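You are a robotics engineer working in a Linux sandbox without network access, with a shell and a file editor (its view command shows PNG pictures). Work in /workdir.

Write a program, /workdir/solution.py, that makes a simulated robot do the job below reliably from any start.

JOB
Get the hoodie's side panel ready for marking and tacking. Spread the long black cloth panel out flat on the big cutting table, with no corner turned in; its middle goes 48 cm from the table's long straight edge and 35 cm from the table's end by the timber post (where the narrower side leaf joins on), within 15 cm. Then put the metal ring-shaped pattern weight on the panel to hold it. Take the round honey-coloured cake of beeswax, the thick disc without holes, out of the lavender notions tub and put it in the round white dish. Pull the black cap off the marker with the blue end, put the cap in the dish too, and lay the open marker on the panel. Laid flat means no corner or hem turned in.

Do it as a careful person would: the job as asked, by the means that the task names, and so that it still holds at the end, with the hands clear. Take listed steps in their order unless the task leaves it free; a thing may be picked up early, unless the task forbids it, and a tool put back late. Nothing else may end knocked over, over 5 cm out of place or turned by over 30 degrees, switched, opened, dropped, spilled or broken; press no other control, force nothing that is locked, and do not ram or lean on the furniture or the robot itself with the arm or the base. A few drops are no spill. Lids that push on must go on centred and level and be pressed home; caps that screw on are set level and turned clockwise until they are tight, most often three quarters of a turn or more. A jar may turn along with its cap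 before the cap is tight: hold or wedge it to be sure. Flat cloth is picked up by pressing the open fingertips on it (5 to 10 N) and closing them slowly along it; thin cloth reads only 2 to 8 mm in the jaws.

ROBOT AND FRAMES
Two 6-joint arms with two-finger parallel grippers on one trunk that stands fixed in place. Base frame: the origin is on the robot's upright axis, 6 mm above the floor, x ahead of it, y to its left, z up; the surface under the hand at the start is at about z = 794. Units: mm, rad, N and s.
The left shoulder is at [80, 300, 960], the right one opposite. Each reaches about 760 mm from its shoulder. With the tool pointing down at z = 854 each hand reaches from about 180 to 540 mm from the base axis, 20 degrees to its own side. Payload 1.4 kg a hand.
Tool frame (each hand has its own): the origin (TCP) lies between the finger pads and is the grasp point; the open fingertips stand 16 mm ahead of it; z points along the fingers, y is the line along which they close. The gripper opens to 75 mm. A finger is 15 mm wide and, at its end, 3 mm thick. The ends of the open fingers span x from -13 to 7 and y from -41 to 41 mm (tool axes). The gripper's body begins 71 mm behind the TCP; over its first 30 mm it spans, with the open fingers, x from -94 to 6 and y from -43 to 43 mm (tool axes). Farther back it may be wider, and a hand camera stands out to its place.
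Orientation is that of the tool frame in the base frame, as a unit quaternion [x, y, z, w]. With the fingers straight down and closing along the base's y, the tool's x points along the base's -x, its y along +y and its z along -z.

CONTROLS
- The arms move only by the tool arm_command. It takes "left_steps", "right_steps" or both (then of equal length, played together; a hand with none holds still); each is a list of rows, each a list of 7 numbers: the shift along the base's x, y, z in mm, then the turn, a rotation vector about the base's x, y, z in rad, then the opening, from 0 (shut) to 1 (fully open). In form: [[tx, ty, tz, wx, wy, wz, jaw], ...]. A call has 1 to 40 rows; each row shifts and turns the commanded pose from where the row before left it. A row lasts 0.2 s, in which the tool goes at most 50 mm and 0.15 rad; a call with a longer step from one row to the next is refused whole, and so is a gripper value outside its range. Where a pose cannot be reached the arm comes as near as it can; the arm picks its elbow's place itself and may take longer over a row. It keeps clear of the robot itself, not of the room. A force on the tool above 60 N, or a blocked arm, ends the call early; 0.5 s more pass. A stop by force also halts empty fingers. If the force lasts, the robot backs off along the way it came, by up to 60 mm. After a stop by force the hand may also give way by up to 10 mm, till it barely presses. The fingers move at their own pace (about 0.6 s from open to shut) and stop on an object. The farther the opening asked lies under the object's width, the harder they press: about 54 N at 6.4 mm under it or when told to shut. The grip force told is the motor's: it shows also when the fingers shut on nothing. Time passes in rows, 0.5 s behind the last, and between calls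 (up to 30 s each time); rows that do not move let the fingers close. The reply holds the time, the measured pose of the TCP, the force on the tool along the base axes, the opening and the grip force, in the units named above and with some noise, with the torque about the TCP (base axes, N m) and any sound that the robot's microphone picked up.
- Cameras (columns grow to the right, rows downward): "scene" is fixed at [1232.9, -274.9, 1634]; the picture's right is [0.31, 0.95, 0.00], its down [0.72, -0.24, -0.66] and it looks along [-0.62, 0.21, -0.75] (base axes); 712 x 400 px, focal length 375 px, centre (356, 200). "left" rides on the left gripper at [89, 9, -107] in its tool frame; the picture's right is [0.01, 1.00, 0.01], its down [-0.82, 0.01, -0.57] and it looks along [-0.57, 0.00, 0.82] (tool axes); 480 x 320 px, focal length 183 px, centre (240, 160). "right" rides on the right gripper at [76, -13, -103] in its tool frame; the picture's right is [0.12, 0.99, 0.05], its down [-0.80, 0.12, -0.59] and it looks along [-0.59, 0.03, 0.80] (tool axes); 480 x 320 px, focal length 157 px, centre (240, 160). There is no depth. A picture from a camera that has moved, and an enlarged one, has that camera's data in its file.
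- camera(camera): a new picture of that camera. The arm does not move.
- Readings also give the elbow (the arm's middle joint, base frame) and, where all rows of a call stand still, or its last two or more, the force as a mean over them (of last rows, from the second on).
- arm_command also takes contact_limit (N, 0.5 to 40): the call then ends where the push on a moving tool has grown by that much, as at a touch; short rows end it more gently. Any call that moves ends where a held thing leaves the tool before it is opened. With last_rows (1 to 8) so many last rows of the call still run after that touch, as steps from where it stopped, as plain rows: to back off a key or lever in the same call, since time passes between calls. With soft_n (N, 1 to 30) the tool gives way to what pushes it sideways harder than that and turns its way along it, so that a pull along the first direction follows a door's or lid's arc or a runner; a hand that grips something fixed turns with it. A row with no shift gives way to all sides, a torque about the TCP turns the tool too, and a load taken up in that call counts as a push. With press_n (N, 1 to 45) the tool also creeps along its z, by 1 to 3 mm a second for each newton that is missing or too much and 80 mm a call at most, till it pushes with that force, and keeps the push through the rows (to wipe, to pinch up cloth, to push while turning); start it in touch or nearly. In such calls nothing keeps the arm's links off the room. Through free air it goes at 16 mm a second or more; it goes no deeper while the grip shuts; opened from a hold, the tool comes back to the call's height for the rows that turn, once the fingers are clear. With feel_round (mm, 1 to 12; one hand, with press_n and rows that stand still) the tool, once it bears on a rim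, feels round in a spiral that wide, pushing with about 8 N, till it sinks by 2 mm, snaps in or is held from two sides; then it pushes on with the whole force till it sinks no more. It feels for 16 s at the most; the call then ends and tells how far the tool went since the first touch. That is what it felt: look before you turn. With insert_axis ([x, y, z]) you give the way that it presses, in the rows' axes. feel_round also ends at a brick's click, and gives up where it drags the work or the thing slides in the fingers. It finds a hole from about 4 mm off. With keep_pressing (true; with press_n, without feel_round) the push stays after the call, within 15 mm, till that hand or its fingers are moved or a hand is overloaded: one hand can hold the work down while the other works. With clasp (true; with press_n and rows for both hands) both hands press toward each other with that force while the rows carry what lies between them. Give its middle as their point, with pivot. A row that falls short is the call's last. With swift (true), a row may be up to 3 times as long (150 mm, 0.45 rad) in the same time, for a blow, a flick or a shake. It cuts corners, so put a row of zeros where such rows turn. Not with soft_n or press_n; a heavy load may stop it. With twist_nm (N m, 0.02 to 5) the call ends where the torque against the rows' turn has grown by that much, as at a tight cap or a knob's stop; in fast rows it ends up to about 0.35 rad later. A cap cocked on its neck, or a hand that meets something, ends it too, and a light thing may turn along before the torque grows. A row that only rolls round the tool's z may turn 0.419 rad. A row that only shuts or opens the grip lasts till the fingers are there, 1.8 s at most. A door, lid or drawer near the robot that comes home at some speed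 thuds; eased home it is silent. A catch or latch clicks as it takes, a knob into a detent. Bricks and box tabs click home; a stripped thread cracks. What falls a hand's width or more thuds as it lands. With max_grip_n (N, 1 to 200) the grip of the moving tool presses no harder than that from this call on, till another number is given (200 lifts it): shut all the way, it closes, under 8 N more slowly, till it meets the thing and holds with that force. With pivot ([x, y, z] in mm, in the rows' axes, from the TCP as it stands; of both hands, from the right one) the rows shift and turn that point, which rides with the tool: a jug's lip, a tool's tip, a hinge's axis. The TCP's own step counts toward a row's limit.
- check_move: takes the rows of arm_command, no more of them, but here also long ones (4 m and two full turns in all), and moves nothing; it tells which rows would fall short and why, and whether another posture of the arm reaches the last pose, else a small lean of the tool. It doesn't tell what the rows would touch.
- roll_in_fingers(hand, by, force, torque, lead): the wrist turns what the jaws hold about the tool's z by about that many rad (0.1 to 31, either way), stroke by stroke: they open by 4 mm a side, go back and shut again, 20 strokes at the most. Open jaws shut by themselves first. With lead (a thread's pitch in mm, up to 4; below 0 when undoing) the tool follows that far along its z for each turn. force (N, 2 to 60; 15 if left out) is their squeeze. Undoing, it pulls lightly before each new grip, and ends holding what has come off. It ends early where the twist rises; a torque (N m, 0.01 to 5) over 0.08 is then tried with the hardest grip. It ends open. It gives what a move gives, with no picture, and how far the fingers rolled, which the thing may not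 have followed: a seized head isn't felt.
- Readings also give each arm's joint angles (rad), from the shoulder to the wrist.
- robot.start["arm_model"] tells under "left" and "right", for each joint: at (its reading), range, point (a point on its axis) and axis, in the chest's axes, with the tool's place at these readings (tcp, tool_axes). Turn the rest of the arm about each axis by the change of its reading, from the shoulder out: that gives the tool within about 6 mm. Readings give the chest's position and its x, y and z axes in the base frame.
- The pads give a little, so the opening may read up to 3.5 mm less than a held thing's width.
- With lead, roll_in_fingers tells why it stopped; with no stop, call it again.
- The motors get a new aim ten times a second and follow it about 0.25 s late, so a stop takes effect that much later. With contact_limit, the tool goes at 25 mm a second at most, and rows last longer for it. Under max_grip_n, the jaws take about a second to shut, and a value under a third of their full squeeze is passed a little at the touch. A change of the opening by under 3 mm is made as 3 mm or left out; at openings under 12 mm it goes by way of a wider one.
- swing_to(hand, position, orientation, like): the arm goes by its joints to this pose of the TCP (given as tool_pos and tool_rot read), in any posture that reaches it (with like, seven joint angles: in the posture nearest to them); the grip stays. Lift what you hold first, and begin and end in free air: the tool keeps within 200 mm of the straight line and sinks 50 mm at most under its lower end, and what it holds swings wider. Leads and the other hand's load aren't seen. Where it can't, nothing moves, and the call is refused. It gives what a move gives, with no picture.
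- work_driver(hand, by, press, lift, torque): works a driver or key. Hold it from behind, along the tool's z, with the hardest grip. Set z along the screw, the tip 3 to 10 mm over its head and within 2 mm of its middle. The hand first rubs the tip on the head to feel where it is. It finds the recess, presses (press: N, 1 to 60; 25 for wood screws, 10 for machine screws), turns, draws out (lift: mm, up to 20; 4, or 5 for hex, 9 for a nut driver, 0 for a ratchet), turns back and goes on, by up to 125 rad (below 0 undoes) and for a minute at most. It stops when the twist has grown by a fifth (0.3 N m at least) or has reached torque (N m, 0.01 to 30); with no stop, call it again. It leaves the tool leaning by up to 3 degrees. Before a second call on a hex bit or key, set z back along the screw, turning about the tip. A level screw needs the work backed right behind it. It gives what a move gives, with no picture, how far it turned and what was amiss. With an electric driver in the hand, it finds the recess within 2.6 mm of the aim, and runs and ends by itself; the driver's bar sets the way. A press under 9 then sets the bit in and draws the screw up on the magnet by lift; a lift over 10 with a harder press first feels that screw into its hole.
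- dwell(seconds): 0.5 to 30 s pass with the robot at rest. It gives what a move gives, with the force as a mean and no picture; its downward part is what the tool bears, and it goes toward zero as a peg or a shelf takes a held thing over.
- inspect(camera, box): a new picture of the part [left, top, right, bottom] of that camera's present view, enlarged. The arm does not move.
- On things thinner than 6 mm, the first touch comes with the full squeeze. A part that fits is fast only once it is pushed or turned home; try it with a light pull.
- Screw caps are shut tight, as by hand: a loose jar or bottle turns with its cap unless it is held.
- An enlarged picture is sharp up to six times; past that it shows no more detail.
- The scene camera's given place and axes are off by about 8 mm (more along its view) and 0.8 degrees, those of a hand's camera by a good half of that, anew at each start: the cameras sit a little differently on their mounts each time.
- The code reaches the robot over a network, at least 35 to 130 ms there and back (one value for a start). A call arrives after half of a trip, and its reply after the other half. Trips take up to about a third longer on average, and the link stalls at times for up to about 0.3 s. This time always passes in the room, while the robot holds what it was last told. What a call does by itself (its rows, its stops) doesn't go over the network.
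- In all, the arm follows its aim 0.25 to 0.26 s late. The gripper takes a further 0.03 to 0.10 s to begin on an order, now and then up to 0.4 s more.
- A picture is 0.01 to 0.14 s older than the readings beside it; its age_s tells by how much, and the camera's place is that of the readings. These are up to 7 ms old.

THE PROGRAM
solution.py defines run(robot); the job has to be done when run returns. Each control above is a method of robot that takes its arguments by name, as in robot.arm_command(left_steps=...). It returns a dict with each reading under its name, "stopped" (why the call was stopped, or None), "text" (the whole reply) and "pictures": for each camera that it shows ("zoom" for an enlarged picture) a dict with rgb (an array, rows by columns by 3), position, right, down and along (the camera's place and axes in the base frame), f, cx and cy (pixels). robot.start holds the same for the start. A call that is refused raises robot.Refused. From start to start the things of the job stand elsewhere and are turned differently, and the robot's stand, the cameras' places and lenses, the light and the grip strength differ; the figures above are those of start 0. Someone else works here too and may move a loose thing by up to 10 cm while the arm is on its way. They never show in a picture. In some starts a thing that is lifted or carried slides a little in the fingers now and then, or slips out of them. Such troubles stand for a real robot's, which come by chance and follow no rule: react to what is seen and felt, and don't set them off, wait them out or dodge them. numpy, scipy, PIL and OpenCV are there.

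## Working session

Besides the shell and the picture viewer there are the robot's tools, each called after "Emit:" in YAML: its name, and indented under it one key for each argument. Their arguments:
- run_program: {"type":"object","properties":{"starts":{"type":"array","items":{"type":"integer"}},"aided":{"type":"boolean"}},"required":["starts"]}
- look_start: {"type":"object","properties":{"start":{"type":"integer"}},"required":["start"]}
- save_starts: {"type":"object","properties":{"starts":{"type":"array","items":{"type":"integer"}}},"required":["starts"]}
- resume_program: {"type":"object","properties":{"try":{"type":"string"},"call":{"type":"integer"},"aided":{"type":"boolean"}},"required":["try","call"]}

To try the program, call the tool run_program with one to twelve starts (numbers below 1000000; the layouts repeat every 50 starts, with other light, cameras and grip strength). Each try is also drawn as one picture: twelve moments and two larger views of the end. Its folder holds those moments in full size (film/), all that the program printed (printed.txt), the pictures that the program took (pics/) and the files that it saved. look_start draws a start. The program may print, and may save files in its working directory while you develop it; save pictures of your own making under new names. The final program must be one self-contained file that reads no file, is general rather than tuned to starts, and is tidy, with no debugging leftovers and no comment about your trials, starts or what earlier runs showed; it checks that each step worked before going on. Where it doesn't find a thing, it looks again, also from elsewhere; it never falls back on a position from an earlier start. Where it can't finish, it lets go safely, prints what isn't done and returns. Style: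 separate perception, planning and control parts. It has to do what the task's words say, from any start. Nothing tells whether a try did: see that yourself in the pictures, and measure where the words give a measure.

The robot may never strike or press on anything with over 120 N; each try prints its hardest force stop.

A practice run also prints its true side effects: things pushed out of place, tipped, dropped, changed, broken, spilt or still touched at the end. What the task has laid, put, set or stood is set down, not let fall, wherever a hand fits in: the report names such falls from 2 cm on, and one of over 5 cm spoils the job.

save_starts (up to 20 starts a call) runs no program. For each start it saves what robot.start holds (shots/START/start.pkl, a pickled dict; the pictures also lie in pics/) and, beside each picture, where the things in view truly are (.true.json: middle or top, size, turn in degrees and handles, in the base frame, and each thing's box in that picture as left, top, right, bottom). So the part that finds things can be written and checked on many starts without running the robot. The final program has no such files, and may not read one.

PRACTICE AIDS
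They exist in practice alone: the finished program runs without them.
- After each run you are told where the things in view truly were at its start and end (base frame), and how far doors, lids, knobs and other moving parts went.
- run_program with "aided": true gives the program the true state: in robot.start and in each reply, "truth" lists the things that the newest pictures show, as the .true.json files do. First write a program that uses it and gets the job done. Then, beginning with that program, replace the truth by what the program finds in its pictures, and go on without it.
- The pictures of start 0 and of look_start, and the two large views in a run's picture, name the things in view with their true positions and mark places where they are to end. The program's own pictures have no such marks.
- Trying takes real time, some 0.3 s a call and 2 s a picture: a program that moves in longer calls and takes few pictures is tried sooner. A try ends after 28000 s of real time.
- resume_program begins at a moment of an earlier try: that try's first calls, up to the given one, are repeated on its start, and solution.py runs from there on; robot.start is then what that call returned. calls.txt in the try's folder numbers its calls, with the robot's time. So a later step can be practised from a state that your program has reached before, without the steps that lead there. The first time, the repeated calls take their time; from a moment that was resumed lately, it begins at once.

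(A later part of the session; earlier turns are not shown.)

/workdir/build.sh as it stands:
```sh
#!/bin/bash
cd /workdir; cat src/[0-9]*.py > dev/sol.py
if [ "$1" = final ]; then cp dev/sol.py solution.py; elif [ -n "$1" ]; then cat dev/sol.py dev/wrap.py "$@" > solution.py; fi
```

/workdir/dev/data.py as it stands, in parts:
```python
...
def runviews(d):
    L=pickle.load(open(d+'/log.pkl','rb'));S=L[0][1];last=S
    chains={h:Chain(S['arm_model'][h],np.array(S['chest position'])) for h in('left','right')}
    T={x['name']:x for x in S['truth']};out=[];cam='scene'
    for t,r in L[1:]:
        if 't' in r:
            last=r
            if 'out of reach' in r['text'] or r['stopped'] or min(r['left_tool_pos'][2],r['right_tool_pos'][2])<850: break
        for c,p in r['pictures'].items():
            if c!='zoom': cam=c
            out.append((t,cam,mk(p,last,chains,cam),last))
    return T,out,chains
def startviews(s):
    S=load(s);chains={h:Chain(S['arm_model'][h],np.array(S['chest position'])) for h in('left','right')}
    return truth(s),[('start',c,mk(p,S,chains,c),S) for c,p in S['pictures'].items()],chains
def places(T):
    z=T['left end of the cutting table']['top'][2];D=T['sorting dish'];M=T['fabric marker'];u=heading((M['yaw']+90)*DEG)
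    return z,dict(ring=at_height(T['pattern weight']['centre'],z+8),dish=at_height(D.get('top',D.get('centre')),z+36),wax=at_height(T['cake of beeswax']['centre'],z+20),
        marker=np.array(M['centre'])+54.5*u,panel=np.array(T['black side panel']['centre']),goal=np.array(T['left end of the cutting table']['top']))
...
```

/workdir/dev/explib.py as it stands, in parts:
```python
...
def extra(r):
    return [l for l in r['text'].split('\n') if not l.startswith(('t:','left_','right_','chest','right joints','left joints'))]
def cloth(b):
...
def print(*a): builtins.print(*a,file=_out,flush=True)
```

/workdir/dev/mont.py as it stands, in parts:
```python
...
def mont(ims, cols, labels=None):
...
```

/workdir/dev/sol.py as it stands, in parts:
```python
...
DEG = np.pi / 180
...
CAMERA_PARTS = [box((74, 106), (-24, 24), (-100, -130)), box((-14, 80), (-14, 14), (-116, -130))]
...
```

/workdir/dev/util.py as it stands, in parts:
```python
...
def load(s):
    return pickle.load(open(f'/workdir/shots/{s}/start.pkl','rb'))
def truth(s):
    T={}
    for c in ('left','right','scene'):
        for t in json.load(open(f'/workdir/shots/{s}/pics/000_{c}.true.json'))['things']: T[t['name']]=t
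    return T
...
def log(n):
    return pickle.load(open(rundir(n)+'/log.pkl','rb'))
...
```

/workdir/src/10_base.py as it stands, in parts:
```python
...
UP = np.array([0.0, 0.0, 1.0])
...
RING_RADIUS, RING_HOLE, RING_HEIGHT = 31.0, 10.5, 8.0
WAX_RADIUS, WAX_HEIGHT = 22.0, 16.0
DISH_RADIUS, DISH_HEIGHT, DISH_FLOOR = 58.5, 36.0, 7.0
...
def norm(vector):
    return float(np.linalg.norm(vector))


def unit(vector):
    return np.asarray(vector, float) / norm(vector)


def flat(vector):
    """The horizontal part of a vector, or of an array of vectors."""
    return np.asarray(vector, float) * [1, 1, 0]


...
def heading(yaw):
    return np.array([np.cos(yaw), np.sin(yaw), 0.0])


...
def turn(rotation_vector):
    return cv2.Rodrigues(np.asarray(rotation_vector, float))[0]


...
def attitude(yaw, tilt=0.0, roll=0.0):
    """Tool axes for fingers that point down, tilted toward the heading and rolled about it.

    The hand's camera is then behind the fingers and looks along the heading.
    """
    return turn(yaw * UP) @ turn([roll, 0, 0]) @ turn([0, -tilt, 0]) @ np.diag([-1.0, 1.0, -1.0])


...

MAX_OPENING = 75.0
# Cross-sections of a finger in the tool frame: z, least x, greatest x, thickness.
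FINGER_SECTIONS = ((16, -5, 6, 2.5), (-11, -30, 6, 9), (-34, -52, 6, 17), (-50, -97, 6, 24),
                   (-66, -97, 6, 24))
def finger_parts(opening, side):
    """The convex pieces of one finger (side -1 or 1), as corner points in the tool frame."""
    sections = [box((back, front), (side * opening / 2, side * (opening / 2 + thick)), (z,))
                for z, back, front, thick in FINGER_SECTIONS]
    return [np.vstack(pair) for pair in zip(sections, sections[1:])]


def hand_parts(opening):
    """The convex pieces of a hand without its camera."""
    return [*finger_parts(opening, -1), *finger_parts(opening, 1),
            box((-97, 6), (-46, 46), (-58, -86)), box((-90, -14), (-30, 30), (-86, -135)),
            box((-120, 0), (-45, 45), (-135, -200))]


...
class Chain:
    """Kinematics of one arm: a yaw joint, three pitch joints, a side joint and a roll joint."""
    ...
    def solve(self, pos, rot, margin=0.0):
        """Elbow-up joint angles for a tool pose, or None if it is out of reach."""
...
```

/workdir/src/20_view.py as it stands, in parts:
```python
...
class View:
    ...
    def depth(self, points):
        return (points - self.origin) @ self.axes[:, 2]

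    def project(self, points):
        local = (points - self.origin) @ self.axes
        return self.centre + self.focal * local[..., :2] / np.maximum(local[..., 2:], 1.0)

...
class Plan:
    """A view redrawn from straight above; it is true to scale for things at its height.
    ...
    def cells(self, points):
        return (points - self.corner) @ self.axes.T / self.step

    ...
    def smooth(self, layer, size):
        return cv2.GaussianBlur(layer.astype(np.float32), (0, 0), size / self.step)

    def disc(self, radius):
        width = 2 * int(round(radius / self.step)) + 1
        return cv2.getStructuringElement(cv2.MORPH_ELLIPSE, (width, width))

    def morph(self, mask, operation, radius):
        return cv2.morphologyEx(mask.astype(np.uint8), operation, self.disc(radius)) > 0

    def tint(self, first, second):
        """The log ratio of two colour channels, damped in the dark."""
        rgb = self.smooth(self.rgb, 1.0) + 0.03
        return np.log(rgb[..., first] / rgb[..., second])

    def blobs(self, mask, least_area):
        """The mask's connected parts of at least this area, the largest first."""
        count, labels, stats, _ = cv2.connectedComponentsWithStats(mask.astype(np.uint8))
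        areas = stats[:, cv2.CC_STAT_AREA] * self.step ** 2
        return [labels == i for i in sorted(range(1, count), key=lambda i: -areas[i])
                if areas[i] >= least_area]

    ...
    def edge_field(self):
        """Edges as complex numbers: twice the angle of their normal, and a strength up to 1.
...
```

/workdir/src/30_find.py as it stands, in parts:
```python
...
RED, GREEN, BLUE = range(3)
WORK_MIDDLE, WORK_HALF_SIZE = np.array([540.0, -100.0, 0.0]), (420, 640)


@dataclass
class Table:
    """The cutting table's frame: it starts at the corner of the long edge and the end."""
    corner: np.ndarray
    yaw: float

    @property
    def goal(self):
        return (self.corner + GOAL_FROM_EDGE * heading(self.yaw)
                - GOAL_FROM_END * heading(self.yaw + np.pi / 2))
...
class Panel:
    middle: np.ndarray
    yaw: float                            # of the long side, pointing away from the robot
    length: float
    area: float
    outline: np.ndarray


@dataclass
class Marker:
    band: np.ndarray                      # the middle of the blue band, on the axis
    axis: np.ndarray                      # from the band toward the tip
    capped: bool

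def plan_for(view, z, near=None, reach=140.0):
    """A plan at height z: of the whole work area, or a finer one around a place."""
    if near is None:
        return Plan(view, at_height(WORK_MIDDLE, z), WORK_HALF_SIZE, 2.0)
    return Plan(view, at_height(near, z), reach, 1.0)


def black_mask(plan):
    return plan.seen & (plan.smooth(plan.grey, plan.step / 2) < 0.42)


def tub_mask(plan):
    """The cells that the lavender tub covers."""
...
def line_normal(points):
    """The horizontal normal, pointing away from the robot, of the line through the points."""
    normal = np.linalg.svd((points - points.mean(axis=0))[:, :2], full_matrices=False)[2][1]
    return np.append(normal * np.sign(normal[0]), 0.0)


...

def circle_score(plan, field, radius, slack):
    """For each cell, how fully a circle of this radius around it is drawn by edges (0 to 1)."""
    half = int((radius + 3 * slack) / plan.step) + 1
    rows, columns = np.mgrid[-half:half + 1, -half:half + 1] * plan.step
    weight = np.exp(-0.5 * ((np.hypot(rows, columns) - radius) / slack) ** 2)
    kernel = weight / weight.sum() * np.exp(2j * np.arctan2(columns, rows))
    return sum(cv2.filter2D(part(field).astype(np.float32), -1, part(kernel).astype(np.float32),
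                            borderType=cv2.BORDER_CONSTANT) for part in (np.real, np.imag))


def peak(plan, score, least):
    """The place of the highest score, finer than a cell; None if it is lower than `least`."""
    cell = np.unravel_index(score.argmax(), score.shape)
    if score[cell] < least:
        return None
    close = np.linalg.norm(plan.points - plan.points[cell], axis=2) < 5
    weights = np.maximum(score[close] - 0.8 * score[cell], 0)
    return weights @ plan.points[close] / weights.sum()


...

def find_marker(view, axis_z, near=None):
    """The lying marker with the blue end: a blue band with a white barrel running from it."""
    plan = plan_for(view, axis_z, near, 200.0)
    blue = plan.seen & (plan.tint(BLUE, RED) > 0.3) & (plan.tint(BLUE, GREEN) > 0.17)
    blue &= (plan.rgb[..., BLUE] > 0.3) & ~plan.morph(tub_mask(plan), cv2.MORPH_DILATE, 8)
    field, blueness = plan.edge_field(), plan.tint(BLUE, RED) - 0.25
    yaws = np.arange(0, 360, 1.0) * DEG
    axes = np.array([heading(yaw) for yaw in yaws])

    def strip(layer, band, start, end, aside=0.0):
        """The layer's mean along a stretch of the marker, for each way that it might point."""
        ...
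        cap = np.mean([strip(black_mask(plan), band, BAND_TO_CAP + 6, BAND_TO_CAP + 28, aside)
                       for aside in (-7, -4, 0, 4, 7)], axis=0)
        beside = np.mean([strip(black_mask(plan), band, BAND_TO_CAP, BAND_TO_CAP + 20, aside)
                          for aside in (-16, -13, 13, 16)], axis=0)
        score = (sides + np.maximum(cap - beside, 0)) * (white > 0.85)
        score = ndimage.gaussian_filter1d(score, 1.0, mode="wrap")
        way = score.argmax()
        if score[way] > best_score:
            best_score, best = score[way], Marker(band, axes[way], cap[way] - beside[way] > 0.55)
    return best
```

View /workdir/start0/pics/000_scene.png

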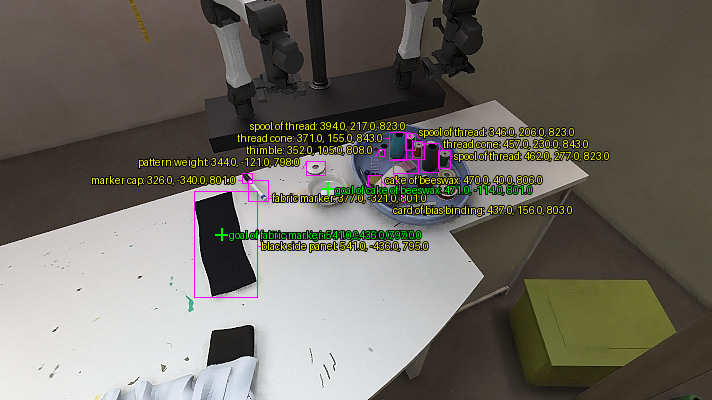

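```bash
cd /workdir && cat dev/e5.py dev/e2.py && ls runs runs/008_start15 view | head -80 && cat runs/005*/trace.txt | cut -c1-220
```

```text
def main(b):
    S=b.r.start; ch=np.array(S['chest position']); C={h:Chain(S['arm_model'][h]) for h in ('left','right')}
    Q={h:C[h].at.copy() for h in C}; T=things(S)
    def jgo(h,p,R,jaw=1.0):
        c=C[h]; q,e=c.ik(np.array(p)-ch,R,Q[h],0.04)
        if e>3: print('short',h,p,e)
        n=int(abs(q-Q[h]).sum()/0.12)+1; rows=[];p0,R0,_=c.fk(Q[h])
        n=max(n,int(np.linalg.norm(c.fk(q)[0]-p0)/35)+1)
        for i in range(1,n+1):
            p1,R1,_=c.fk(Q[h]+(q-Q[h])*i/n); rows.append([*map(float,p1-p0),*map(float,turn_of(R1@R0.T)),jaw]);p0,R0=p1,R1
        rows.append([0]*6+[jaw])
        for i in range(0,len(rows),40):
            b.last=b.r.arm_command(**{h+'_steps':rows[i:i+40]})
            if extra(b.last): print(extra(b.last))
        Q[h]=q; LOG.append(('move',dict(b.last,cmd=(h,p1+ch,R1))))
    def see(h,tag):
        r=b.cam(h,tag); T.update(things(r)); return r['pictures'][h]
    def close(h,tag,X,half):
        p=see(h,tag); d=np.array(X)-p['position'];z=d@p['along']
        u=p['cx']+p['f']*(d@p['right'])/z;v=p['cy']+p['f']*(d@p['down'])/z;k=p['f']*half/z
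        b.zoom(h,[max(0,u-k*1.5),max(0,v-k),min(480,u+k*1.5),min(320,v+k)],tag+'_z')
    for h in C: jgo(h,b.pos(h)*[1,1,0]+[0,0,990],att(0,3))
    jgo('left',[250,480,1000],att(30,10)); jgo('right',[200,-600,1000],att(-30,10))
    b.cam('scene','scene'); b.zoom_at([480,-250,800],280,'scene_z')
    see('left','park');b.zoom('left',[135,70,345,210],'tips');see('right','park');b.zoom('right',[135,70,345,210],'tips')
    h='right'
    for p,y,t,ro in [([330,-330,990],0,0,0),([400,-430,960],60,0,0),([420,-150,950],-60,0,0),([560,-170,930],-90,0,30),([580,-450,920],85,0,-35),([270,-230,900],0,0,0)]:
        jgo(h,p,att(y,t,ro)); see(h,'survey')
    w=np.array(T['pattern weight']['centre']); jgo(h,w+[0,0,70],att(-20,20)); close(h,'ring',w,50)
    M=T['fabric marker']; w=np.array(M['centre']); jgo(h,w+[25,0,60],att(M['yaw']+90,0),.6); close(h,'marker',w,80)
    w=np.array(T['cake of beeswax']['centre'])
    jgo(h,[400,-200,960],att(20,25))
    jgo(h,w+[-25,-10,110],att(22,30),.75); close(h,'wax',w,60)
    D=T['sorting dish']; d=np.array(D.get('top',D.get('centre'))); d[2]=w[2]
    jgo(h,d+[0,0,100],att(22,30)); see(h,'dish')
    jgo(h,[250,-500,1000],att(-30,10))
    h='left'
    for p,y,t,ro in [([400,200,1000],0,15,0),([320,20,990],-50,10,0),([440,-20,980],-100,12,20),([300,-120,960],-10,15,-15),([380,-170,920],-60,35,0)]:
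        jgo(h,p,att(y,t,ro)); see(h,'survey')
    jgo(h,d+[0,20,110],att(-35,40)); see(h,'dish')
    jgo(h,[400,0,1000],att(0,25))
    jgo(h,w+[-25,-10,110],att(15,30),.75); close(h,'wax',w,60)
def main(b):
    T=things(b.last); h='right'
    G=T['left end of the cutting table']; g=np.array(G['top']); a=np.radians(G['yaw']+90); zt=g[2]
    ex=rz(a)[:,0]; ey=rz(a)[:,1]
    c=np.array(T['black side panel']['centre'])
    off={736:0,710:-50,672:-100}.get(int(g[0]),0)
    p=c+off*ex; p[2]=zt+50
    yaw=np.degrees(a)
    b.go(h,b.pos(h)*[1,1,0]+[0,0,960])
    b.go(h,p+[0,0,50],att(yaw,25)); b.go(h,p,rest=2)
    for i in range(3): rel(b,h,p,att(yaw,25),rest=1)
    r=rel(b,h,p-[0,0,60],step=5,contact_limit=6,tag='touch'); print(extra(r), b.pos(h)[2]-zt)
    r=rel(b,h,rest=2); print(b.pos(h)[2]-zt)
    r=rel(b,h,rest=5,press_n=7,tag='press'); print(extra(r), b.pos(h)[2]-zt)
    b.cam(h); b.zoom_at(c,250); cloth(b)
    way=[g-130*ex-220*ey,g-70*ex-140*ey,g-50*ex-50*ey]
    for w,t in zip(way,(28,32,35)):
        q=w+off*ex; q[2]=b.pos(h)[2]
        r=rel(b,h,q,att(yaw,t),step=8,press_n=7,tag='slide'); print(extra(r), b.pos(h)[2]-zt)
        b.zoom_at(w,250); cloth(b)
    b.cam(h)
    rel(b,h,b.pos(h)+[0,0,40],step=5)
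    rel(b,h,[400,-250,950],att(0,10))
    b.cam(h); b.zoom_at(w,250); cloth(b)
runs:
003_start1
004_start15
005_start1
005_start15
005_start2
006_start13
006_start4
007_start33
008_start15
008_start17
008_start30
008_start33
008_start35
008_start7

runs/008_start15:
calls.txt
film
film.png
log.pkl
pics
printed.txt
solution.py
trace.txt

view:
a.png
b.png
h0.png
m0.png
m6.png
o.pngcat: 'runs/005*/trace.txt': No such file or directory
```

```bash
cd /workdir/dev && cat > v1.py <<'E'
from data import *
import sys
ims=[];lab=[]
for s in (0,14,22,23,27,34):
    T,V,_=startviews(s);z,P=places(T)
    v=[x for x in V if x[1]=='scene'][0][2]
    p=Plan(v,np.array([600,-100,z]),(480,700),2.5)
    im=np.clip(p.rgb[...,::-1]*200,0,255).astype(np.uint8).copy()
    m=tub_mask(p); im[p.morph(m,cv2.MORPH_GRADIENT,2.5)]=(0,0,255); im[~p.seen]//=2
    ims.append(im[::-1,::-1]);lab.append(s)
cv2.imwrite('../view/a.png',mont(ims,3,lab))
E
python v1.py
```

```text
(no output)
```

View /workdir/view/a.png

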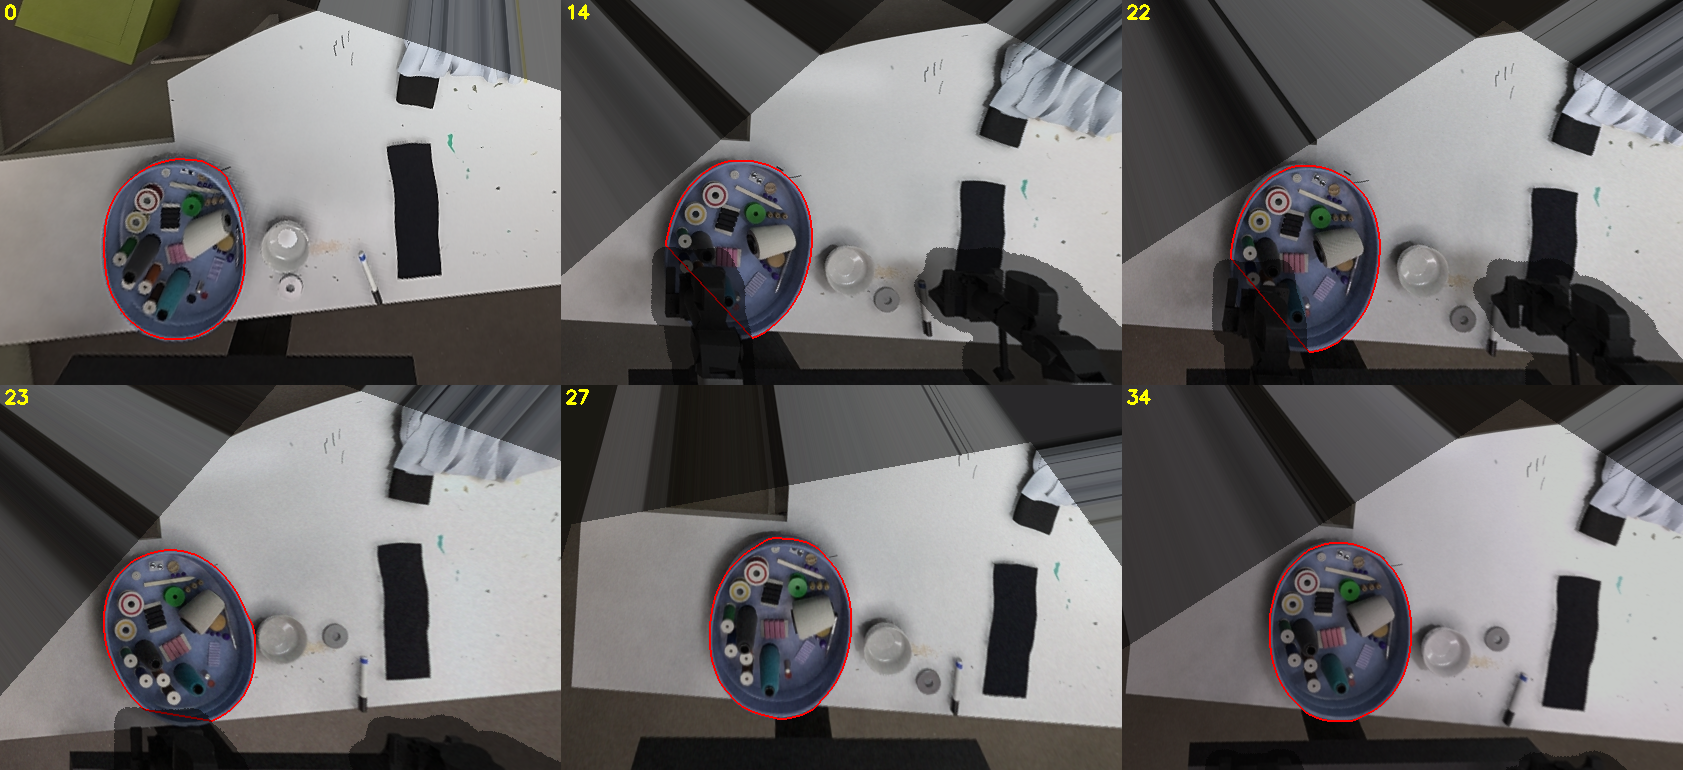

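```bash
cd /workdir/dev && cat > v2.py <<'E'
from data import *
ims=[];lab=[]
for d in sorted(glob.glob('../runs/008_*')):
    T,V,_=runviews(d)
    for t,c,v,r in V:
        if t=='ring_z':
            R=Rot.from_quat(r[c+'_tool_rot']).as_matrix();p=np.array(r[c+'_tool_pos'])
    for t,c,v,r in V:
        if t=='ring':
            R=Rot.from_quat(r[c+'_tool_rot']).as_matrix();p=np.array(r[c+'_tool_pos'])
            k=3;im=cv2.resize(v.rgb[...,::-1].astype(np.uint8),None,fx=k,fy=k,interpolation=cv2.INTER_CUBIC)
            for s in(-1,1):
                for q in finger_parts(r[c+'_opening'],s)[0]:
                    u=(v.project(q@R.T+p)+.5)*k; cv2.circle(im,tuple(u.astype(int)),2,(0,0,255),-1)
            ims.append(im[100*k:250*k,140*k:340*k]);lab.append(d[-7:])
cv2.imwrite('../view/a.png',mont(ims,3,lab))
E
python v2.py
```

```text
(no output)
```

View /workdir/view/a.png

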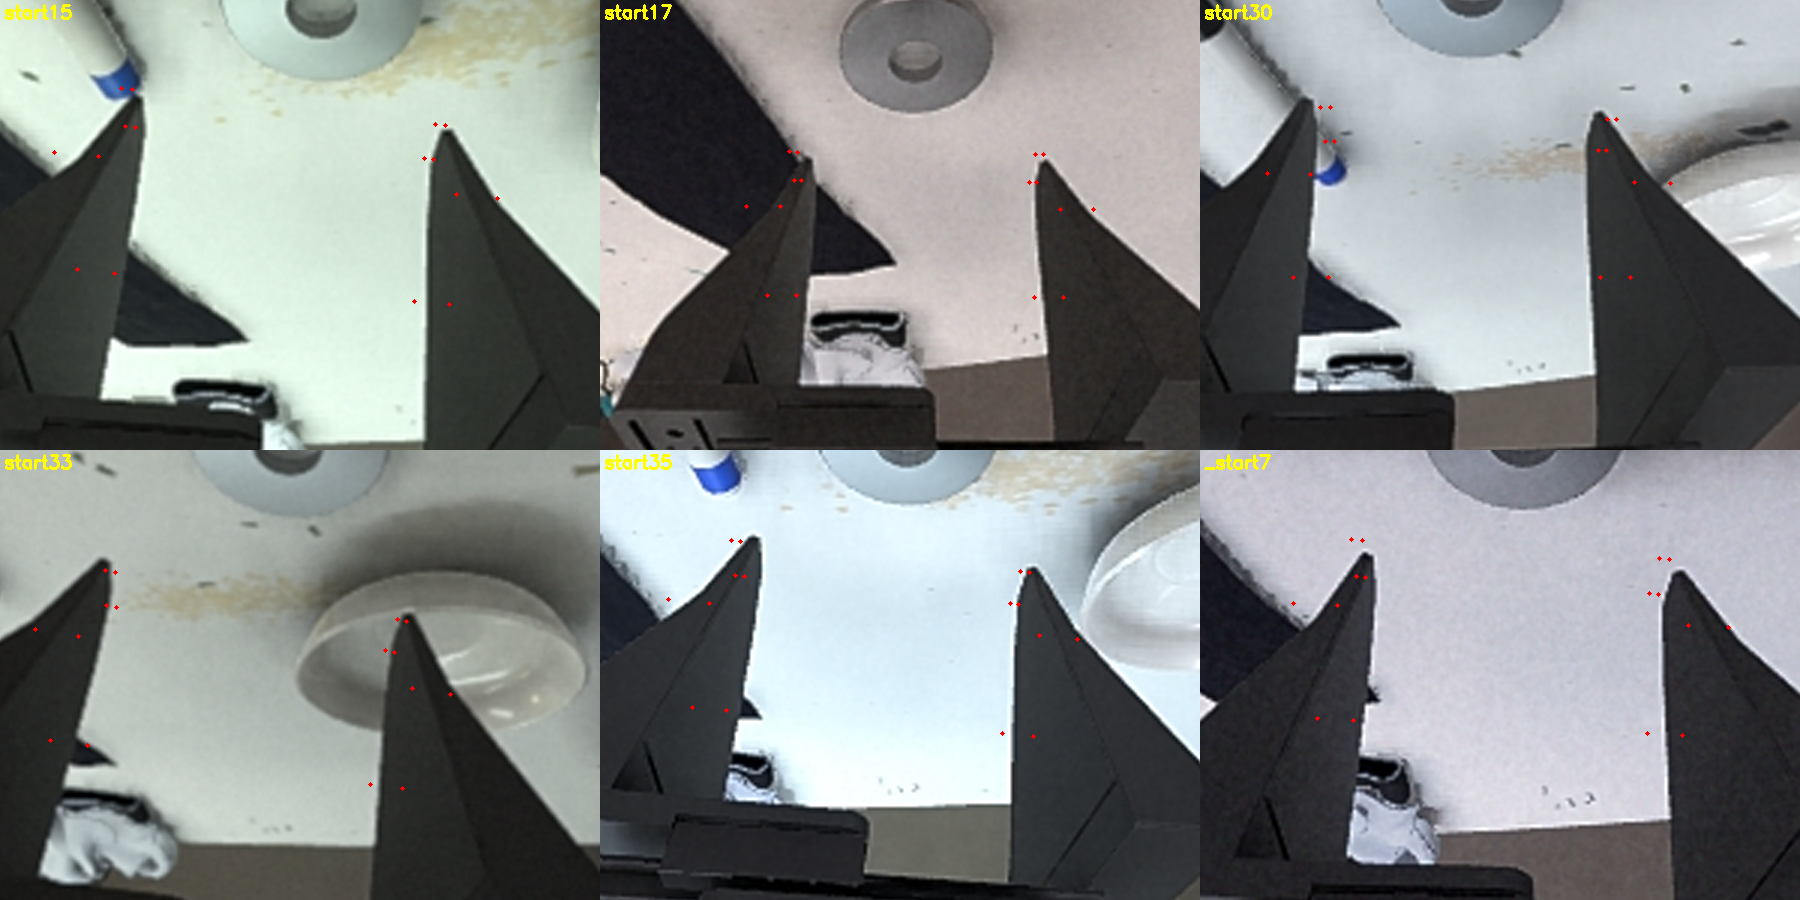

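```bash
cd /workdir/dev && python - <<'E'
from data import *
import re
seen=set()
for d in glob.glob('../runs/*'):
    try: L=pickle.load(open(d+'/log.pkl','rb'))
    except: continue
    for t,r in L[1:]:
        for l in r['text'].split('\n'):
            if not l.startswith(('t:','left_','right_','chest','right joints','left joints')):
                k=re.sub(r'[-\d.]+','#',l)[:60]
                if k not in seen: seen.add(k); print(repr(r['stopped'])[:40],'|',l[:330])
S={}
for s in range(40):
    T=truth(s)
    for n in('pattern weight','cake of beeswax','sorting dish','fabric marker','marker cap'):
        if n in T and 'size' in T[n]: S.setdefault(n,[]).append(T[n]['size'])
for n in S: print(n,np.min(S[n],0),np.max(S[n],0))
D=[];W=[];G=[]
for s in range(40):
    z,P=places(truth(s)); D.append(norm(flat(P['dish']-[60,300,0])));W.append(norm(flat(P['wax']-[60,-300,0])));G.append(norm(flat(P['goal']-[60,-300,0])))
for n,A in(('dish-left',D),('wax-right',W),('goal-right',G)): print(n,[(int(i),int(A[i])) for i in np.argsort(A)[::-1][[0,1,2,3,4,5,6,10,20,30,39]]])
E
grep -h cloth ../runs/005_*/printed.txt | cut -c1-60
```

```text
None | taken
None | 1.67 times; it has an f, cx and cy of its own
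'stopped in row 13 (right hand): the arm | stops so far: 1
'stopped in row 13 (right hand): the arm | stopped in row 13 (right hand): the arm was blocked (hand on something outside); the commanded pose is now the measured one
None | left hand out of reach, approached as far as the arm can: row 18 (row 18: the arm would meet the other arm; short by 9.0 mm and 0.087 rad)
"stopped in row 8 (right hand): the forc | stopped in row 8 (right hand): the force on the tool changed by as much as was asked; the commanded pose now lies on the row's line, as far along as the tool got
None | right hand out of reach, approached as far as the arm can: row 6 (row 6: the arm is stretched; short by 3.0 mm and 0.0 rad)
'stopped in row 17 (left hand): the arm  | stopped in row 17 (left hand): the arm was blocked (hand on something outside); the commanded pose is now the measured one
pattern weight [62. 62.  8.] [62. 62.  8.]
cake of beeswax [44. 44. 16.] [44. 44. 16.]
   cloth [451.0, -497.0, 795.0] 1.0 797.0 [[289, -420, 795],
   cloth [568.0, -489.0, 799.0] 0.99 827.0 [[411, -411, 795]
   cloth [608.0, -432.0, 802.0] 0.91 837.0 [[505, -298, 795]
   cloth [640.0, -347.0, 795.0] 1.0 799.0 [[547, -197, 795],
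   cloth [621.0, -336.0, 795.0] 1.0 798.0 [[498, -206, 795],
   cloth [518.0, -457.0, 797.0] 1.0 799.0 [[345, -411, 797],
   cloth [619.0, -433.0, 799.0] 1.0 822.0 [[443, -408, 797],
   cloth [669.0, -339.0, 797.0] 1.0 800.0 [[492, -306, 797],
   cloth [677.0, -298.0, 797.0] 1.0 799.0 [[500, -266, 797],
   cloth [585.0, -290.0, 797.0] 1.0 799.0 [[428, -203, 797],
   cloth [425.0, -397.0, 798.0] 1.0 800.0 [[261, -327, 798],
   cloth [524.0, -390.0, 799.0] 1.0 803.0 [[369, -310, 798],
   cloth [565.0, -347.0, 802.0] 0.88 831.0 [[449, -235, 798]
   cloth [585.0, -275.0, 800.0] 0.91 830.0 [[485, -144, 798]
   cloth [574.0, -263.0, 801.0] 0.94 837.0 [[457, -142, 798]Traceback (most recent call last):
  File "<stdin>", line 17, in <module>
    return _wrapreduction(a, np.minimum, 'min', axis, None, out,
                          keepdims=keepdims, initial=initial, where=where)
    return ufunc.reduce(obj, axis, dtype, out, **passkwargs)
           ~~~~~~~~~~~~^^^^^^^^^^^^^^^^^^^^^^^^^^^^^^^^^^^^^
ValueError: setting an array element with a sequence. The requested array has an inhomogeneous shape after 1 dimensions. The detected shape was (40,) + inhomogeneous part.
```

```bash
cd /workdir/dev && python - <<'E'
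from data import *
S={}
for s in range(40):
    T=truth(s)
    for n in('sorting dish','fabric marker','marker cap'):
        if n in T and 'size' in T[n]: S.setdefault(n,set()).add(tuple(T[n]['size']))
print(S)
D=[];W=[];G=[];R=[];RM=[]
for s in range(40):
    z,P=places(truth(s)); D.append(norm(flat(P['dish']-[60,300,0])));W.append(norm(flat(P['wax']-[60,-300,0])));G.append(norm(flat(P['goal']-[60,-300,0])));R.append(norm(flat(P['ring']-P['dish'])));RM.append(P['ring'][0])
for n,A in(('dish-left',D),('wax-right',W),('goal-right',G),('ring-dish',R),('ring x',RM)): print(n,[(int(i),int(A[i])) for i in np.argsort(A)[::-1][[0,1,2,3,4,5,6,10,20,30,37,38,39]]])
S=load(0)
for h in('left','right'):
    c=Chain(S['arm_model'][h],np.array(S['chest position']));print(np.degrees(c.limits).round().tolist()); print(c.points.round().tolist(),c.tcp)
E
```

```text
{'sorting dish': {(59.0, 59.0), (120.0, 117.0, 37.0)}, 'fabric marker': {(15.0, 15.0, 127.0)}, 'marker cap': {(19.0, 16.0, 38.0)}}
dish-left [(17, 655), (10, 630), (36, 617), (11, 616), (8, 616), (27, 616), (34, 611), (16, 597), (7, 566), (24, 533), (35, 520), (21, 518), (2, 478)]
wax-right [(35, 617), (29, 608), (24, 594), (21, 593), (25, 590), (20, 582), (31, 571), (15, 551), (0, 532), (28, 516), (6, 472), (4, 471), (19, 453)]
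goal-right [(24, 742), (25, 726), (21, 725), (10, 719), (11, 716), (29, 714), (18, 713), (26, 709), (17, 682), (27, 648), (2, 626), (19, 618), (34, 617)]
ring-dish [(25, 208), (30, 194), (17, 193), (2, 187), (29, 181), (20, 180), (26, 180), (24, 169), (18, 143), (13, 131), (33, 115), (16, 112), (31, 107)]
ring x [(10, 530), (18, 518), (26, 499), (24, 494), (3, 473), (17, 472), (7, 465), (9, 450), (29, 359), (33, 327), (13, 280), (1, 270), (19, 254)]
[[-148.0, 173.0], [-88.0, 118.0], [2.0, 175.0], [-88.0, 88.0], [2.0, 178.0], [-118.0, 118.0]]
[[60.0, 300.0, 919.0], [80.0, 300.0, 960.0], [102.0, 300.0, 1223.0], [349.0, 298.0, 1273.0], [389.0, 298.0, 1199.0], [350.0, 298.0, 1163.0]] [ 305.9  299.9 1032.3]
[[-148.0, 173.0], [-88.0, 118.0], [2.0, 175.0], [-88.0, 88.0], [2.0, 178.0], [-118.0, 118.0]]
[[60.0, -300.0, 919.0], [78.0, -292.0, 960.0], [92.0, -286.0, 1224.0], [319.0, -189.0, 1272.0], [356.0, -173.0, 1198.0], [319.0, -188.0, 1163.0]] [ 275.1 -187.6 1032.1]
```

```bash
cd /workdir/dev && cat > s_meet.py <<'E'
from data import *
from scipy.spatial import cKDTree
import sys
S=load(0);C={h:Chain(S['arm_model'][h],np.array(S['chest position'])) for h in('left','right')}
rng=np.random.default_rng(0)
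def dense(parts,step=7):
    P=[]
    for p in parts:
        g=p.reshape(2,2,2,3)
        n=[max(2,int(np.linalg.norm(np.take(g,1,a)-np.take(g,0,a),axis=-1).max()/step)+1) for a in range(3)]
        u=np.stack(np.meshgrid(*[np.linspace(0,1,k) for k in n],indexing='ij'),-1).reshape(-1,3)
        u=u[((u==0)|(u==1)).any(1)]
        w=np.stack([1-u,u],-1);P.append(np.einsum('ni,nj,nk,ijkd->nd',w[:,0],w[:,1],w[:,2],g))
    return np.vstack(P)
HR=dense(hand_parts(15)+CAMERA_PARTS);HL=dense(hand_parts(44)+CAMERA_PARTS,10)
tree=cKDTree(HR)
# relative geometry only: marker along +x, right TCP at origin
for tr in(0,10,18,25):
  for tl in (30,38):
    o=[]
    for dr in(40,50,60,70,80,90,100,110,120):
        Rr=attitude(0,tr*DEG,dr*DEG);Rl=attitude(0,tl*DEG,0)
        pr=-Rr@[0,0,8];c=[]
        for off in([0,0,0],[0,0,30],[-15,25,55],[-15,-25,55],[-45,0,0]):
            pl=np.array([-92,0,0.])+off-Rl@[0,0,6]
            c.append(tree.query((HL@Rl.T+pl-pr)@Rr)[0].min())
        o.append(f'{dr}:{c[0]:.0f}/{min(c[1:4]):.0f}/{c[4]:.0f}')
    print(tr,tl,' '.join(o))
E
python s_meet.py
```

```text
0 30 40:5/2/5 50:22/8/21 60:34/24/36 70:42/40/51 80:51/52/65 90:60/62/77 100:70/72/84 110:72/78/86 120:72/79/86
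0 38 40:6/2/6 50:21/9/22 60:36/25/39 70:47/40/55 80:58/51/68 90:68/62/78 100:74/72/85 110:75/78/86 120:75/78/86
10 30 40:2/1/2 50:8/1/7 60:18/9/19 70:29/23/33 80:37/34/45 90:47/45/55 100:57/56/62 110:64/67/63 120:66/75/63
10 38 40:2/1/1 50:7/3/8 60:18/8/22 70:29/22/35 80:37/34/47 90:46/45/56 100:55/56/63 110:62/68/62 120:66/75/62
18 30 40:2/1/1 50:2/2/2 60:5/3/7 70:14/13/18 80:23/24/28 90:33/34/36 100:43/45/43 110:50/56/43 120:54/67/43
18 38 40:2/1/2 50:1/2/2 60:5/3/8 70:12/13/19 80:20/24/29 90:29/34/37 100:39/45/43 110:47/56/43 120:54/67/43
25 30 40:1/1/1 50:2/1/2 60:2/3/1 70:4/6/4 80:14/15/12 90:23/26/19 100:32/37/25 110:39/48/27 120:44/58/27
25 38 40:1/2/1 50:2/2/1 60:2/2/4 70:4/6/6 80:9/16/13 90:19/27/20 100:28/38/25 110:36/48/27 120:42/59/27
```

```bash
cd /workdir/dev && cat > s_meet2.py <<'E'
from data import *
import sys
S=load(0);C={h:Chain(S['arm_model'][h],np.array(S['chest position'])) for h in('left','right')}
H=np.vstack(hand_parts(40)+CAMERA_PARTS)
tr,dr=float(sys.argv[1]),float(sys.argv[2])
for z in (850,890):
  print('z',z)
  for x in (300,350,400,450,500):
    o=[]
    for y in (-100,-150,-200,-250,-300,-350):
        M=np.array([x,y,z*1.]);best=None
        for psi in range(-100,-9,10):
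          for rl in (0,-10,-20,-30,-40):
            for tl in (25,35):
                Rr=attitude(psi*DEG,tr*DEG,(rl+dr)*DEG);Rl=attitude(psi*DEG,tl*DEG,rl*DEG);a=heading(psi*DEG)
                c=M-45*a;up=attitude(psi*DEG,0,rl*DEG)@[0,0,-1]
                if all(C['left'].solve(p,Rl,.05) is not None for p in (c,c+55*up-15*a)) and all(C['right'].solve(p,Rr,.08) is not None for p in (M+45*a,M+85*a)):
                    k=abs(rl)+tl*.1
                    if best is None or k<best[0]: best=(k,[psi],rl,tl)
                    elif k==best[0]: best[1].append(psi)
        o.append('%-20s'%(f'{best[1][0]}..{best[1][-1]},{best[2]},{best[3]}' if best else '-'))
    print(x,*o)
E
python s_meet2.py 10 75; python s_meet2.py 0 60
```

```text
z 850
300 -20..-10,0,25        -20..-10,0,25        -30..-10,0,25        -40..-40,0,25        -60..-50,0,35        -50..-10,-30,35     
350 -30..-10,0,25        -30..-10,0,25        -40..-20,0,25        -50..-30,0,35        -60..-40,-10,35      -10..-10,-40,25     
400 -40..-10,0,25        -40..-10,0,25        -50..-30,0,25        -50..-40,0,35        -40..-10,-30,35      -                   
450 -100..-10,0,25       -50..-20,0,25        -60..-20,0,35        -40..-10,-20,35      -30..-10,-40,35      -                   
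500 -70..-10,0,25        -80..-20,0,35        -40..-20,-10,35      -20..-10,-30,35      -                    -                   
z 890
300 -30..-10,0,25        -30..-10,0,25        -40..-20,0,25        -40..-30,0,35        -60..-40,-10,35      -40..-20,-30,35     
350 -40..-10,0,25        -50..-10,0,25        -50..-30,0,25        -60..-40,0,35        -50..-20,-20,35      -40..-10,-40,35     
400 -90..-10,0,25        -60..-20,0,25        -60..-20,0,35        -60..-50,0,35        -40..-10,-30,35      -                   
450 -90..-10,0,25        -60..-40,0,25        -70..-30,0,35        -30..-20,-20,35      -30..-10,-40,35      -                   
500 -60..-30,0,25        -70..-20,0,35        -30..-10,-20,35      -30..-20,-40,35      -                    -                   
z 850
300 -50..-10,0,25        -50..-10,0,25        -50..-10,0,25        -60..-40,0,25        -70..-50,0,35        -50..-10,-30,35     
350 -70..-10,0,25        -60..-10,0,25        -70..-20,0,25        -70..-30,0,35        -60..-40,-10,35      -10..-10,-40,25     
400 -90..-10,0,25        -90..-10,0,25        -80..-30,0,25        -80..-40,0,35        -40..-10,-30,35      -                   
450 -100..-10,0,25       -80..-20,0,25        -80..-20,0,35        -40..-10,-20,35      -30..-20,-40,35      -                   
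500 -70..-10,0,25        -80..-20,0,35        -40..-20,-10,35      -                    -                    -                   
z 890
300 -50..-10,0,25        -50..-10,0,25        -60..-20,0,25        -70..-60,0,25        -70..-60,0,35        -40..-20,-30,35     
350 -80..-10,0,25        -70..-10,0,25        -70..-30,0,25        -80..-40,0,35        -50..-20,-20,35      -40..-10,-40,35     
400 -90..-10,0,25        -90..-20,0,25        -90..-20,0,35        -60..-50,0,35        -40..-10,-30,35      -                   
450 -90..-10,0,25        -60..-40,0,25        -70..-30,0,35        -30..-20,-20,35      -30..-20,-40,35      -                   
500 -60..-30,0,25        -70..-20,0,35        -30..-30,-20,35      -                    -                    -                   
```

```bash
cd /workdir && python - <<'E'
import re
s=open('src/30_find.py').read()
a=s.index('@dataclass\nclass Marker');b=s.index('def plan_for')
s=s[:a]+'''@dataclass
class Sighting:
    """Where a thing was seen: the middle of its top, or of the marker's blue band."""
    pos: np.ndarray
    axis: np.ndarray = None               # of a long thing; on the marker, toward its tip
    capped: bool = False


'''+s[b:]
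a=s.index('def peak(');b=s.index('def find_marker')
s=s[:a]+'''def best_circle(view, plan, score_at, least):
    """The best round thing in a plan, or None if its score is under `least`.

    A thing that looks too large is nearer than the plan's height, so a close view also tells
    how high it lies. `score_at` gives the scores of all cells for an apparent scale.
    """
    steps = int(np.clip(HEIGHT_DOUBT / (view.origin[2] - plan.corner[2]), 0, 0.25) / 0.02) + 1
    scales = np.exp(0.02 * np.arange(-steps, steps + 1))
    scores = np.array([score_at(scale) for scale in scales])
    if scores.max() < least:
        return None
    cell = np.unravel_index(scores.argmax(), scores.shape)[1:]
    close = np.linalg.norm(plan.points - plan.points[cell], axis=2) < 5
    weights = np.maximum(scores[:, close] - 0.8 * scores.max(), 0) ** 2
    place = np.average(plan.points[close], axis=0, weights=weights.sum(axis=0))
    scale = np.average(scales, weights=weights.sum(axis=1)) if steps > 3 else 1.0
    return Sighting(view.origin + (place - view.origin) / scale)


def find_ring(view, z, near=None):
    """The ring weight. It mirrors the room, so only its shape is used."""
    plan = plan_for(view, z, near)
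    field = plan.edge_field() * ~tub_mask(plan)

    def score_at(scale):
        rim = np.maximum(circle_score(plan, field, scale * (RING_RADIUS - 0.3), 1.0), 0)
        hole = np.maximum(circle_score(plan, field, scale * RING_HOLE, 0.8), 0)
        return np.cbrt(rim * rim * hole)
    return best_circle(view, plan, score_at, 0.4)


def find_dish(view, z, near=None):
    """The white dish, by its rim."""
    plan = plan_for(view, z, near, 180.0)
    field = plan.edge_field()
    white = (plan.smooth((plan.rgb.min(axis=2) > 0.4) | ~plan.seen, 30) > 0.6) & ~tub_mask(plan)
    return best_circle(
        view, plan, lambda scale: white * circle_score(plan, field, scale * DISH_RADIUS, 1.3), 0.33)


def find_wax(view, z, near=None):
    """The beeswax: a plain honey-coloured disc of its size."""
    plan = plan_for(view, z, near)
    warm, yellow = plan.tint(RED, GREEN), plan.tint(GREEN, BLUE)
    honey = plan.seen & (warm + yellow > 0.2) & (yellow > 0.09) & (warm > 0) & (warm < 0.4)
    face = plan.disc(WAX_RADIUS - 4).astype(np.float32)
    plain = cv2.filter2D(honey.astype(np.float32), -1, face / face.sum()) > 0.8
    field = plan.edge_field()
    return best_circle(
        view, plan, lambda scale: plain * circle_score(plan, field, scale * WAX_RADIUS, 0.8), 0.4)


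'''+s[b:]
s=s.replace("best_score, best = score[way], Marker(band, axes[way], cap[way] - beside[way] > 0.55)","best_score, best = score[way], Sighting(band, axes[way], cap[way] - beside[way] > 0.55)")
s=s.replace("def find_marker(view, axis_z, near=None)","def find_marker(view, z, near=None)").replace("plan_for(view, axis_z, near, 200.0)","plan_for(view, z, near, 200.0)")
s=s.replace("(420, 640)\n","(420, 640)\nHEIGHT_DOUBT = 25.0                       # how far a thing may lie off its expected height\n")
s=s.replace('''    outline: np.ndarray

''','''    outline: np.ndarray

    def moved(self, middle, yaw):
        outline = middle + (self.outline - self.middle) @ turn((yaw - self.yaw) * UP).T
        return replace(self, middle=middle, yaw=yaw, outline=outline)

''',1)
s=s.replace('''def circle_score(''','''def match_panel(view, panel):
    """A known panel, moved to fit the part of it that a close view shows; or None."""
    best_score, best = 0.0, None
    for yaw in panel.yaw + np.arange(-12, 13, 2) * DEG:
        plan = Plan(view, panel.middle, (300, 200), 2.0, yaw)
        shape = np.zeros(plan.seen.shape, np.uint8)
        outline = plan.cells(panel.moved(panel.middle, yaw).outline)
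        cv2.fillPoly(shape, [outline[:, ::-1].round().astype(np.int32)], 1)
        hem = plan.morph(shape, cv2.MORPH_GRADIENT, 24) * (2.0 * shape - 1)
        hem = hem[50:-50, 50:-50].astype(np.float32)
        signed = plan.seen * (2.0 * black_mask(plan) - 1)
        scores = cv2.matchTemplate(signed.astype(np.float32), hem, cv2.TM_CCORR) / abs(hem).sum()
        scores = plan.smooth(scores, 5)
        if scores.max() > best_score:
            shift = np.array(np.unravel_index(scores.argmax(), scores.shape)) - 50
            best_score = scores.max()
            best = panel.moved(panel.middle + plan.step * shift @ plan.axes, yaw)
    return best if best_score > 0.2 else None


def find_other_cloth(view, panel):
    """Outlines of the other black pieces on the table."""
    plan = plan_for(view, panel.middle[2])
    black = plan.morph(black_mask(plan) & ~tub_mask(plan), cv2.MORPH_OPEN, 12)
    return [plan.outline(blob) for blob in plan.blobs(black, 1200)
            if blob.sum() * plan.step ** 2 < 0.4 * panel.area]


def circle_score(''',1)
s+='''

def find_cap(view, z, near=None):
    """The marker's cap: a black stub that stands out from pale surroundings."""
    plan = plan_for(view, z, near)
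    stubs = []
    for blob in plan.blobs(plan.morph(black_mask(plan), cv2.MORPH_OPEN, 4), 300):
        around = plan.morph(blob, cv2.MORPH_DILATE, 8) & ~plan.morph(blob, cv2.MORPH_DILATE, 4)
        if blob.sum() * plan.step ** 2 < 1700 and np.mean(plan.grey[around] > 0.42) > 0.75:
            points = plan.points[blob]
            stubs.append(Sighting(points.mean(axis=0), np.cross(UP, line_normal(points))))
    expected = WORK_MIDDLE if near is None else near
    return min(stubs, key=lambda stub: norm(flat(stub.pos - expected)), default=None)


def crossing(origins, points):
    """The point nearest to all the rays from the origins through the points, and its miss."""
    across = [np.eye(3) - np.outer(unit(p - o), unit(p - o)) for o, p in zip(origins, points)]
    meeting = np.linalg.solve(sum(across), sum(a @ o for a, o in zip(across, origins)))
    return meeting, max(norm(a @ (meeting - o)) for a, o in zip(across, origins))


def find_fingertip(view, tip, root):
    """The pixel of a dark fingertip against a pale background, near where it should be."""
    guess, per_mm = view.project(tip), view.focal / view.depth(tip)
    pixels = np.stack(np.indices(view.hidden.shape)[::-1], -1)
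    window = np.linalg.norm(pixels - guess, axis=2) < 17 * per_mm
    grey = cv2.GaussianBlur(view.rgb.mean(axis=2), (0, 0), 0.2 * per_mm)
    dark, pale = np.percentile(grey[window], [1, 60])
    labels, count = ndimage.label(window & (grey < 0.6 * dark + 0.4 * pale))
    if pale < 1.6 * dark or count == 0:
        return None
    finger = pixels[labels == 1 + np.bincount(labels.ravel())[1:].argmax()]
    ahead = finger @ unit(guess - view.project(root)) / per_mm
    wedge_area = np.sum(ahead > ahead.max() - 6) / per_mm ** 2
    return finger[ahead > ahead.max() - 1].mean(axis=0) if 15 < wedge_area < 45 else None


def find_camera_shift(view, opening):
    """How far a hand's camera sits from its given place; the view is in the tool frame."""
    tips = np.array([[-4.0, side * (opening / 2 + 1.2), FINGERTIP] for side in (-1, 1)])
    pixels = [find_fingertip(view, tip, tip * [0, 1.1, -0.7]) for tip in tips]
    if any(pixel is None for pixel in pixels):
        return None
    fit = least_squares(lambda shift: (view.project(tips - shift) - pixels).ravel(), np.zeros(3))
    miss = norm(fit.fun) * view.depth(tips[0]) / view.focal
    return fit.x if miss < 1.5 and norm(fit.x) < 20 else None
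'''
open('src/30_find.py','w').write(s)
s=open('src/10_base.py').read()
s=s.replace("MAX_OPENING = 75.0\n","MAX_OPENING = 75.0\nFINGERTIP = 16.0                          # how far the fingertips stand ahead of the TCP\n")
open('src/10_base.py','w').write(s)
E
./build.sh; cd dev; cat > t_tip.py <<'E'
from data import *
for d in sorted(glob.glob('../runs/008_*')):
    T,V,_=runviews(d)
    for h in('left','right'):
        o=[];n=0
        for t,c,v,r in V:
            if c!=h or t.endswith('_z') or r[c+'_opening']<74: continue
            R=Rot.from_quat(r[c+'_tool_rot']).as_matrix();p=np.array(r[c+'_tool_pos'])
            x=find_camera_shift(v.moved(p,R.T,-p),r[c+'_opening'])
            if t=='tips': print(d[-7:],h,'zoom',x,end=' ')
            elif x is not None: o.append(x)
            else: n+=1
        print('plain',len(o),n,np.median(o,0) if o else '',np.std(o,0) if o else '')
E
python t_tip.py
```

```text
start15 left zoom [-13.95  -2.92   1.  ] plain 5 2 [-13.74  -2.93   1.75] [0.18 0.19 0.25]
start15 right zoom [-7.22 -1.78 -0.75] plain 4 5 [-6.7  -2.47 -1.3 ] [0.15 0.1  0.19]
start17 left zoom [-5.7   3.66  1.68] plain 2 5 [-5.83  3.78  2.62] [0.26 0.24 0.35]
start17 right zoom None plain 6 3 [-3.15 -3.48 -4.75] [0.24 0.27 0.36]
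start30 left zoom None plain 2 5 [-12.29  -5.28   5.63] [0.25 0.16 0.03]
start30 right zoom [-10.75   4.81  -1.58] plain 7 2 [-10.76   4.36  -1.06] [0.66 0.35 0.7 ]
start33 left zoom [-15.08  -3.07  -4.87] plain 5 2 [-15.09  -2.47  -4.44] [0.32 0.38 0.15]
start33 right zoom [-13.8    0.14   1.75] plain 6 3 [-13.82  -0.03   3.07] [0.12 0.09 0.27]
start35 left zoom [-17.71  -1.56  -1.01] plain 1 0 [-18.33  -1.76   0.27] [0. 0. 0.]
start35 right zoom [-6.55 -3.81 -6.96] plain 4 4 [-7.08 -3.7  -5.86] [0.11 0.03 0.1 ]
_start7 left zoom [-10.38   5.13   1.15] plain 4 3 [-10.37   5.11   2.05] [0.23 0.11 0.29]
_start7 right zoom [-6.95 -3.19  2.27] plain 1 8 [-7.57 -3.09  2.93] [0. 0. 0.]
```

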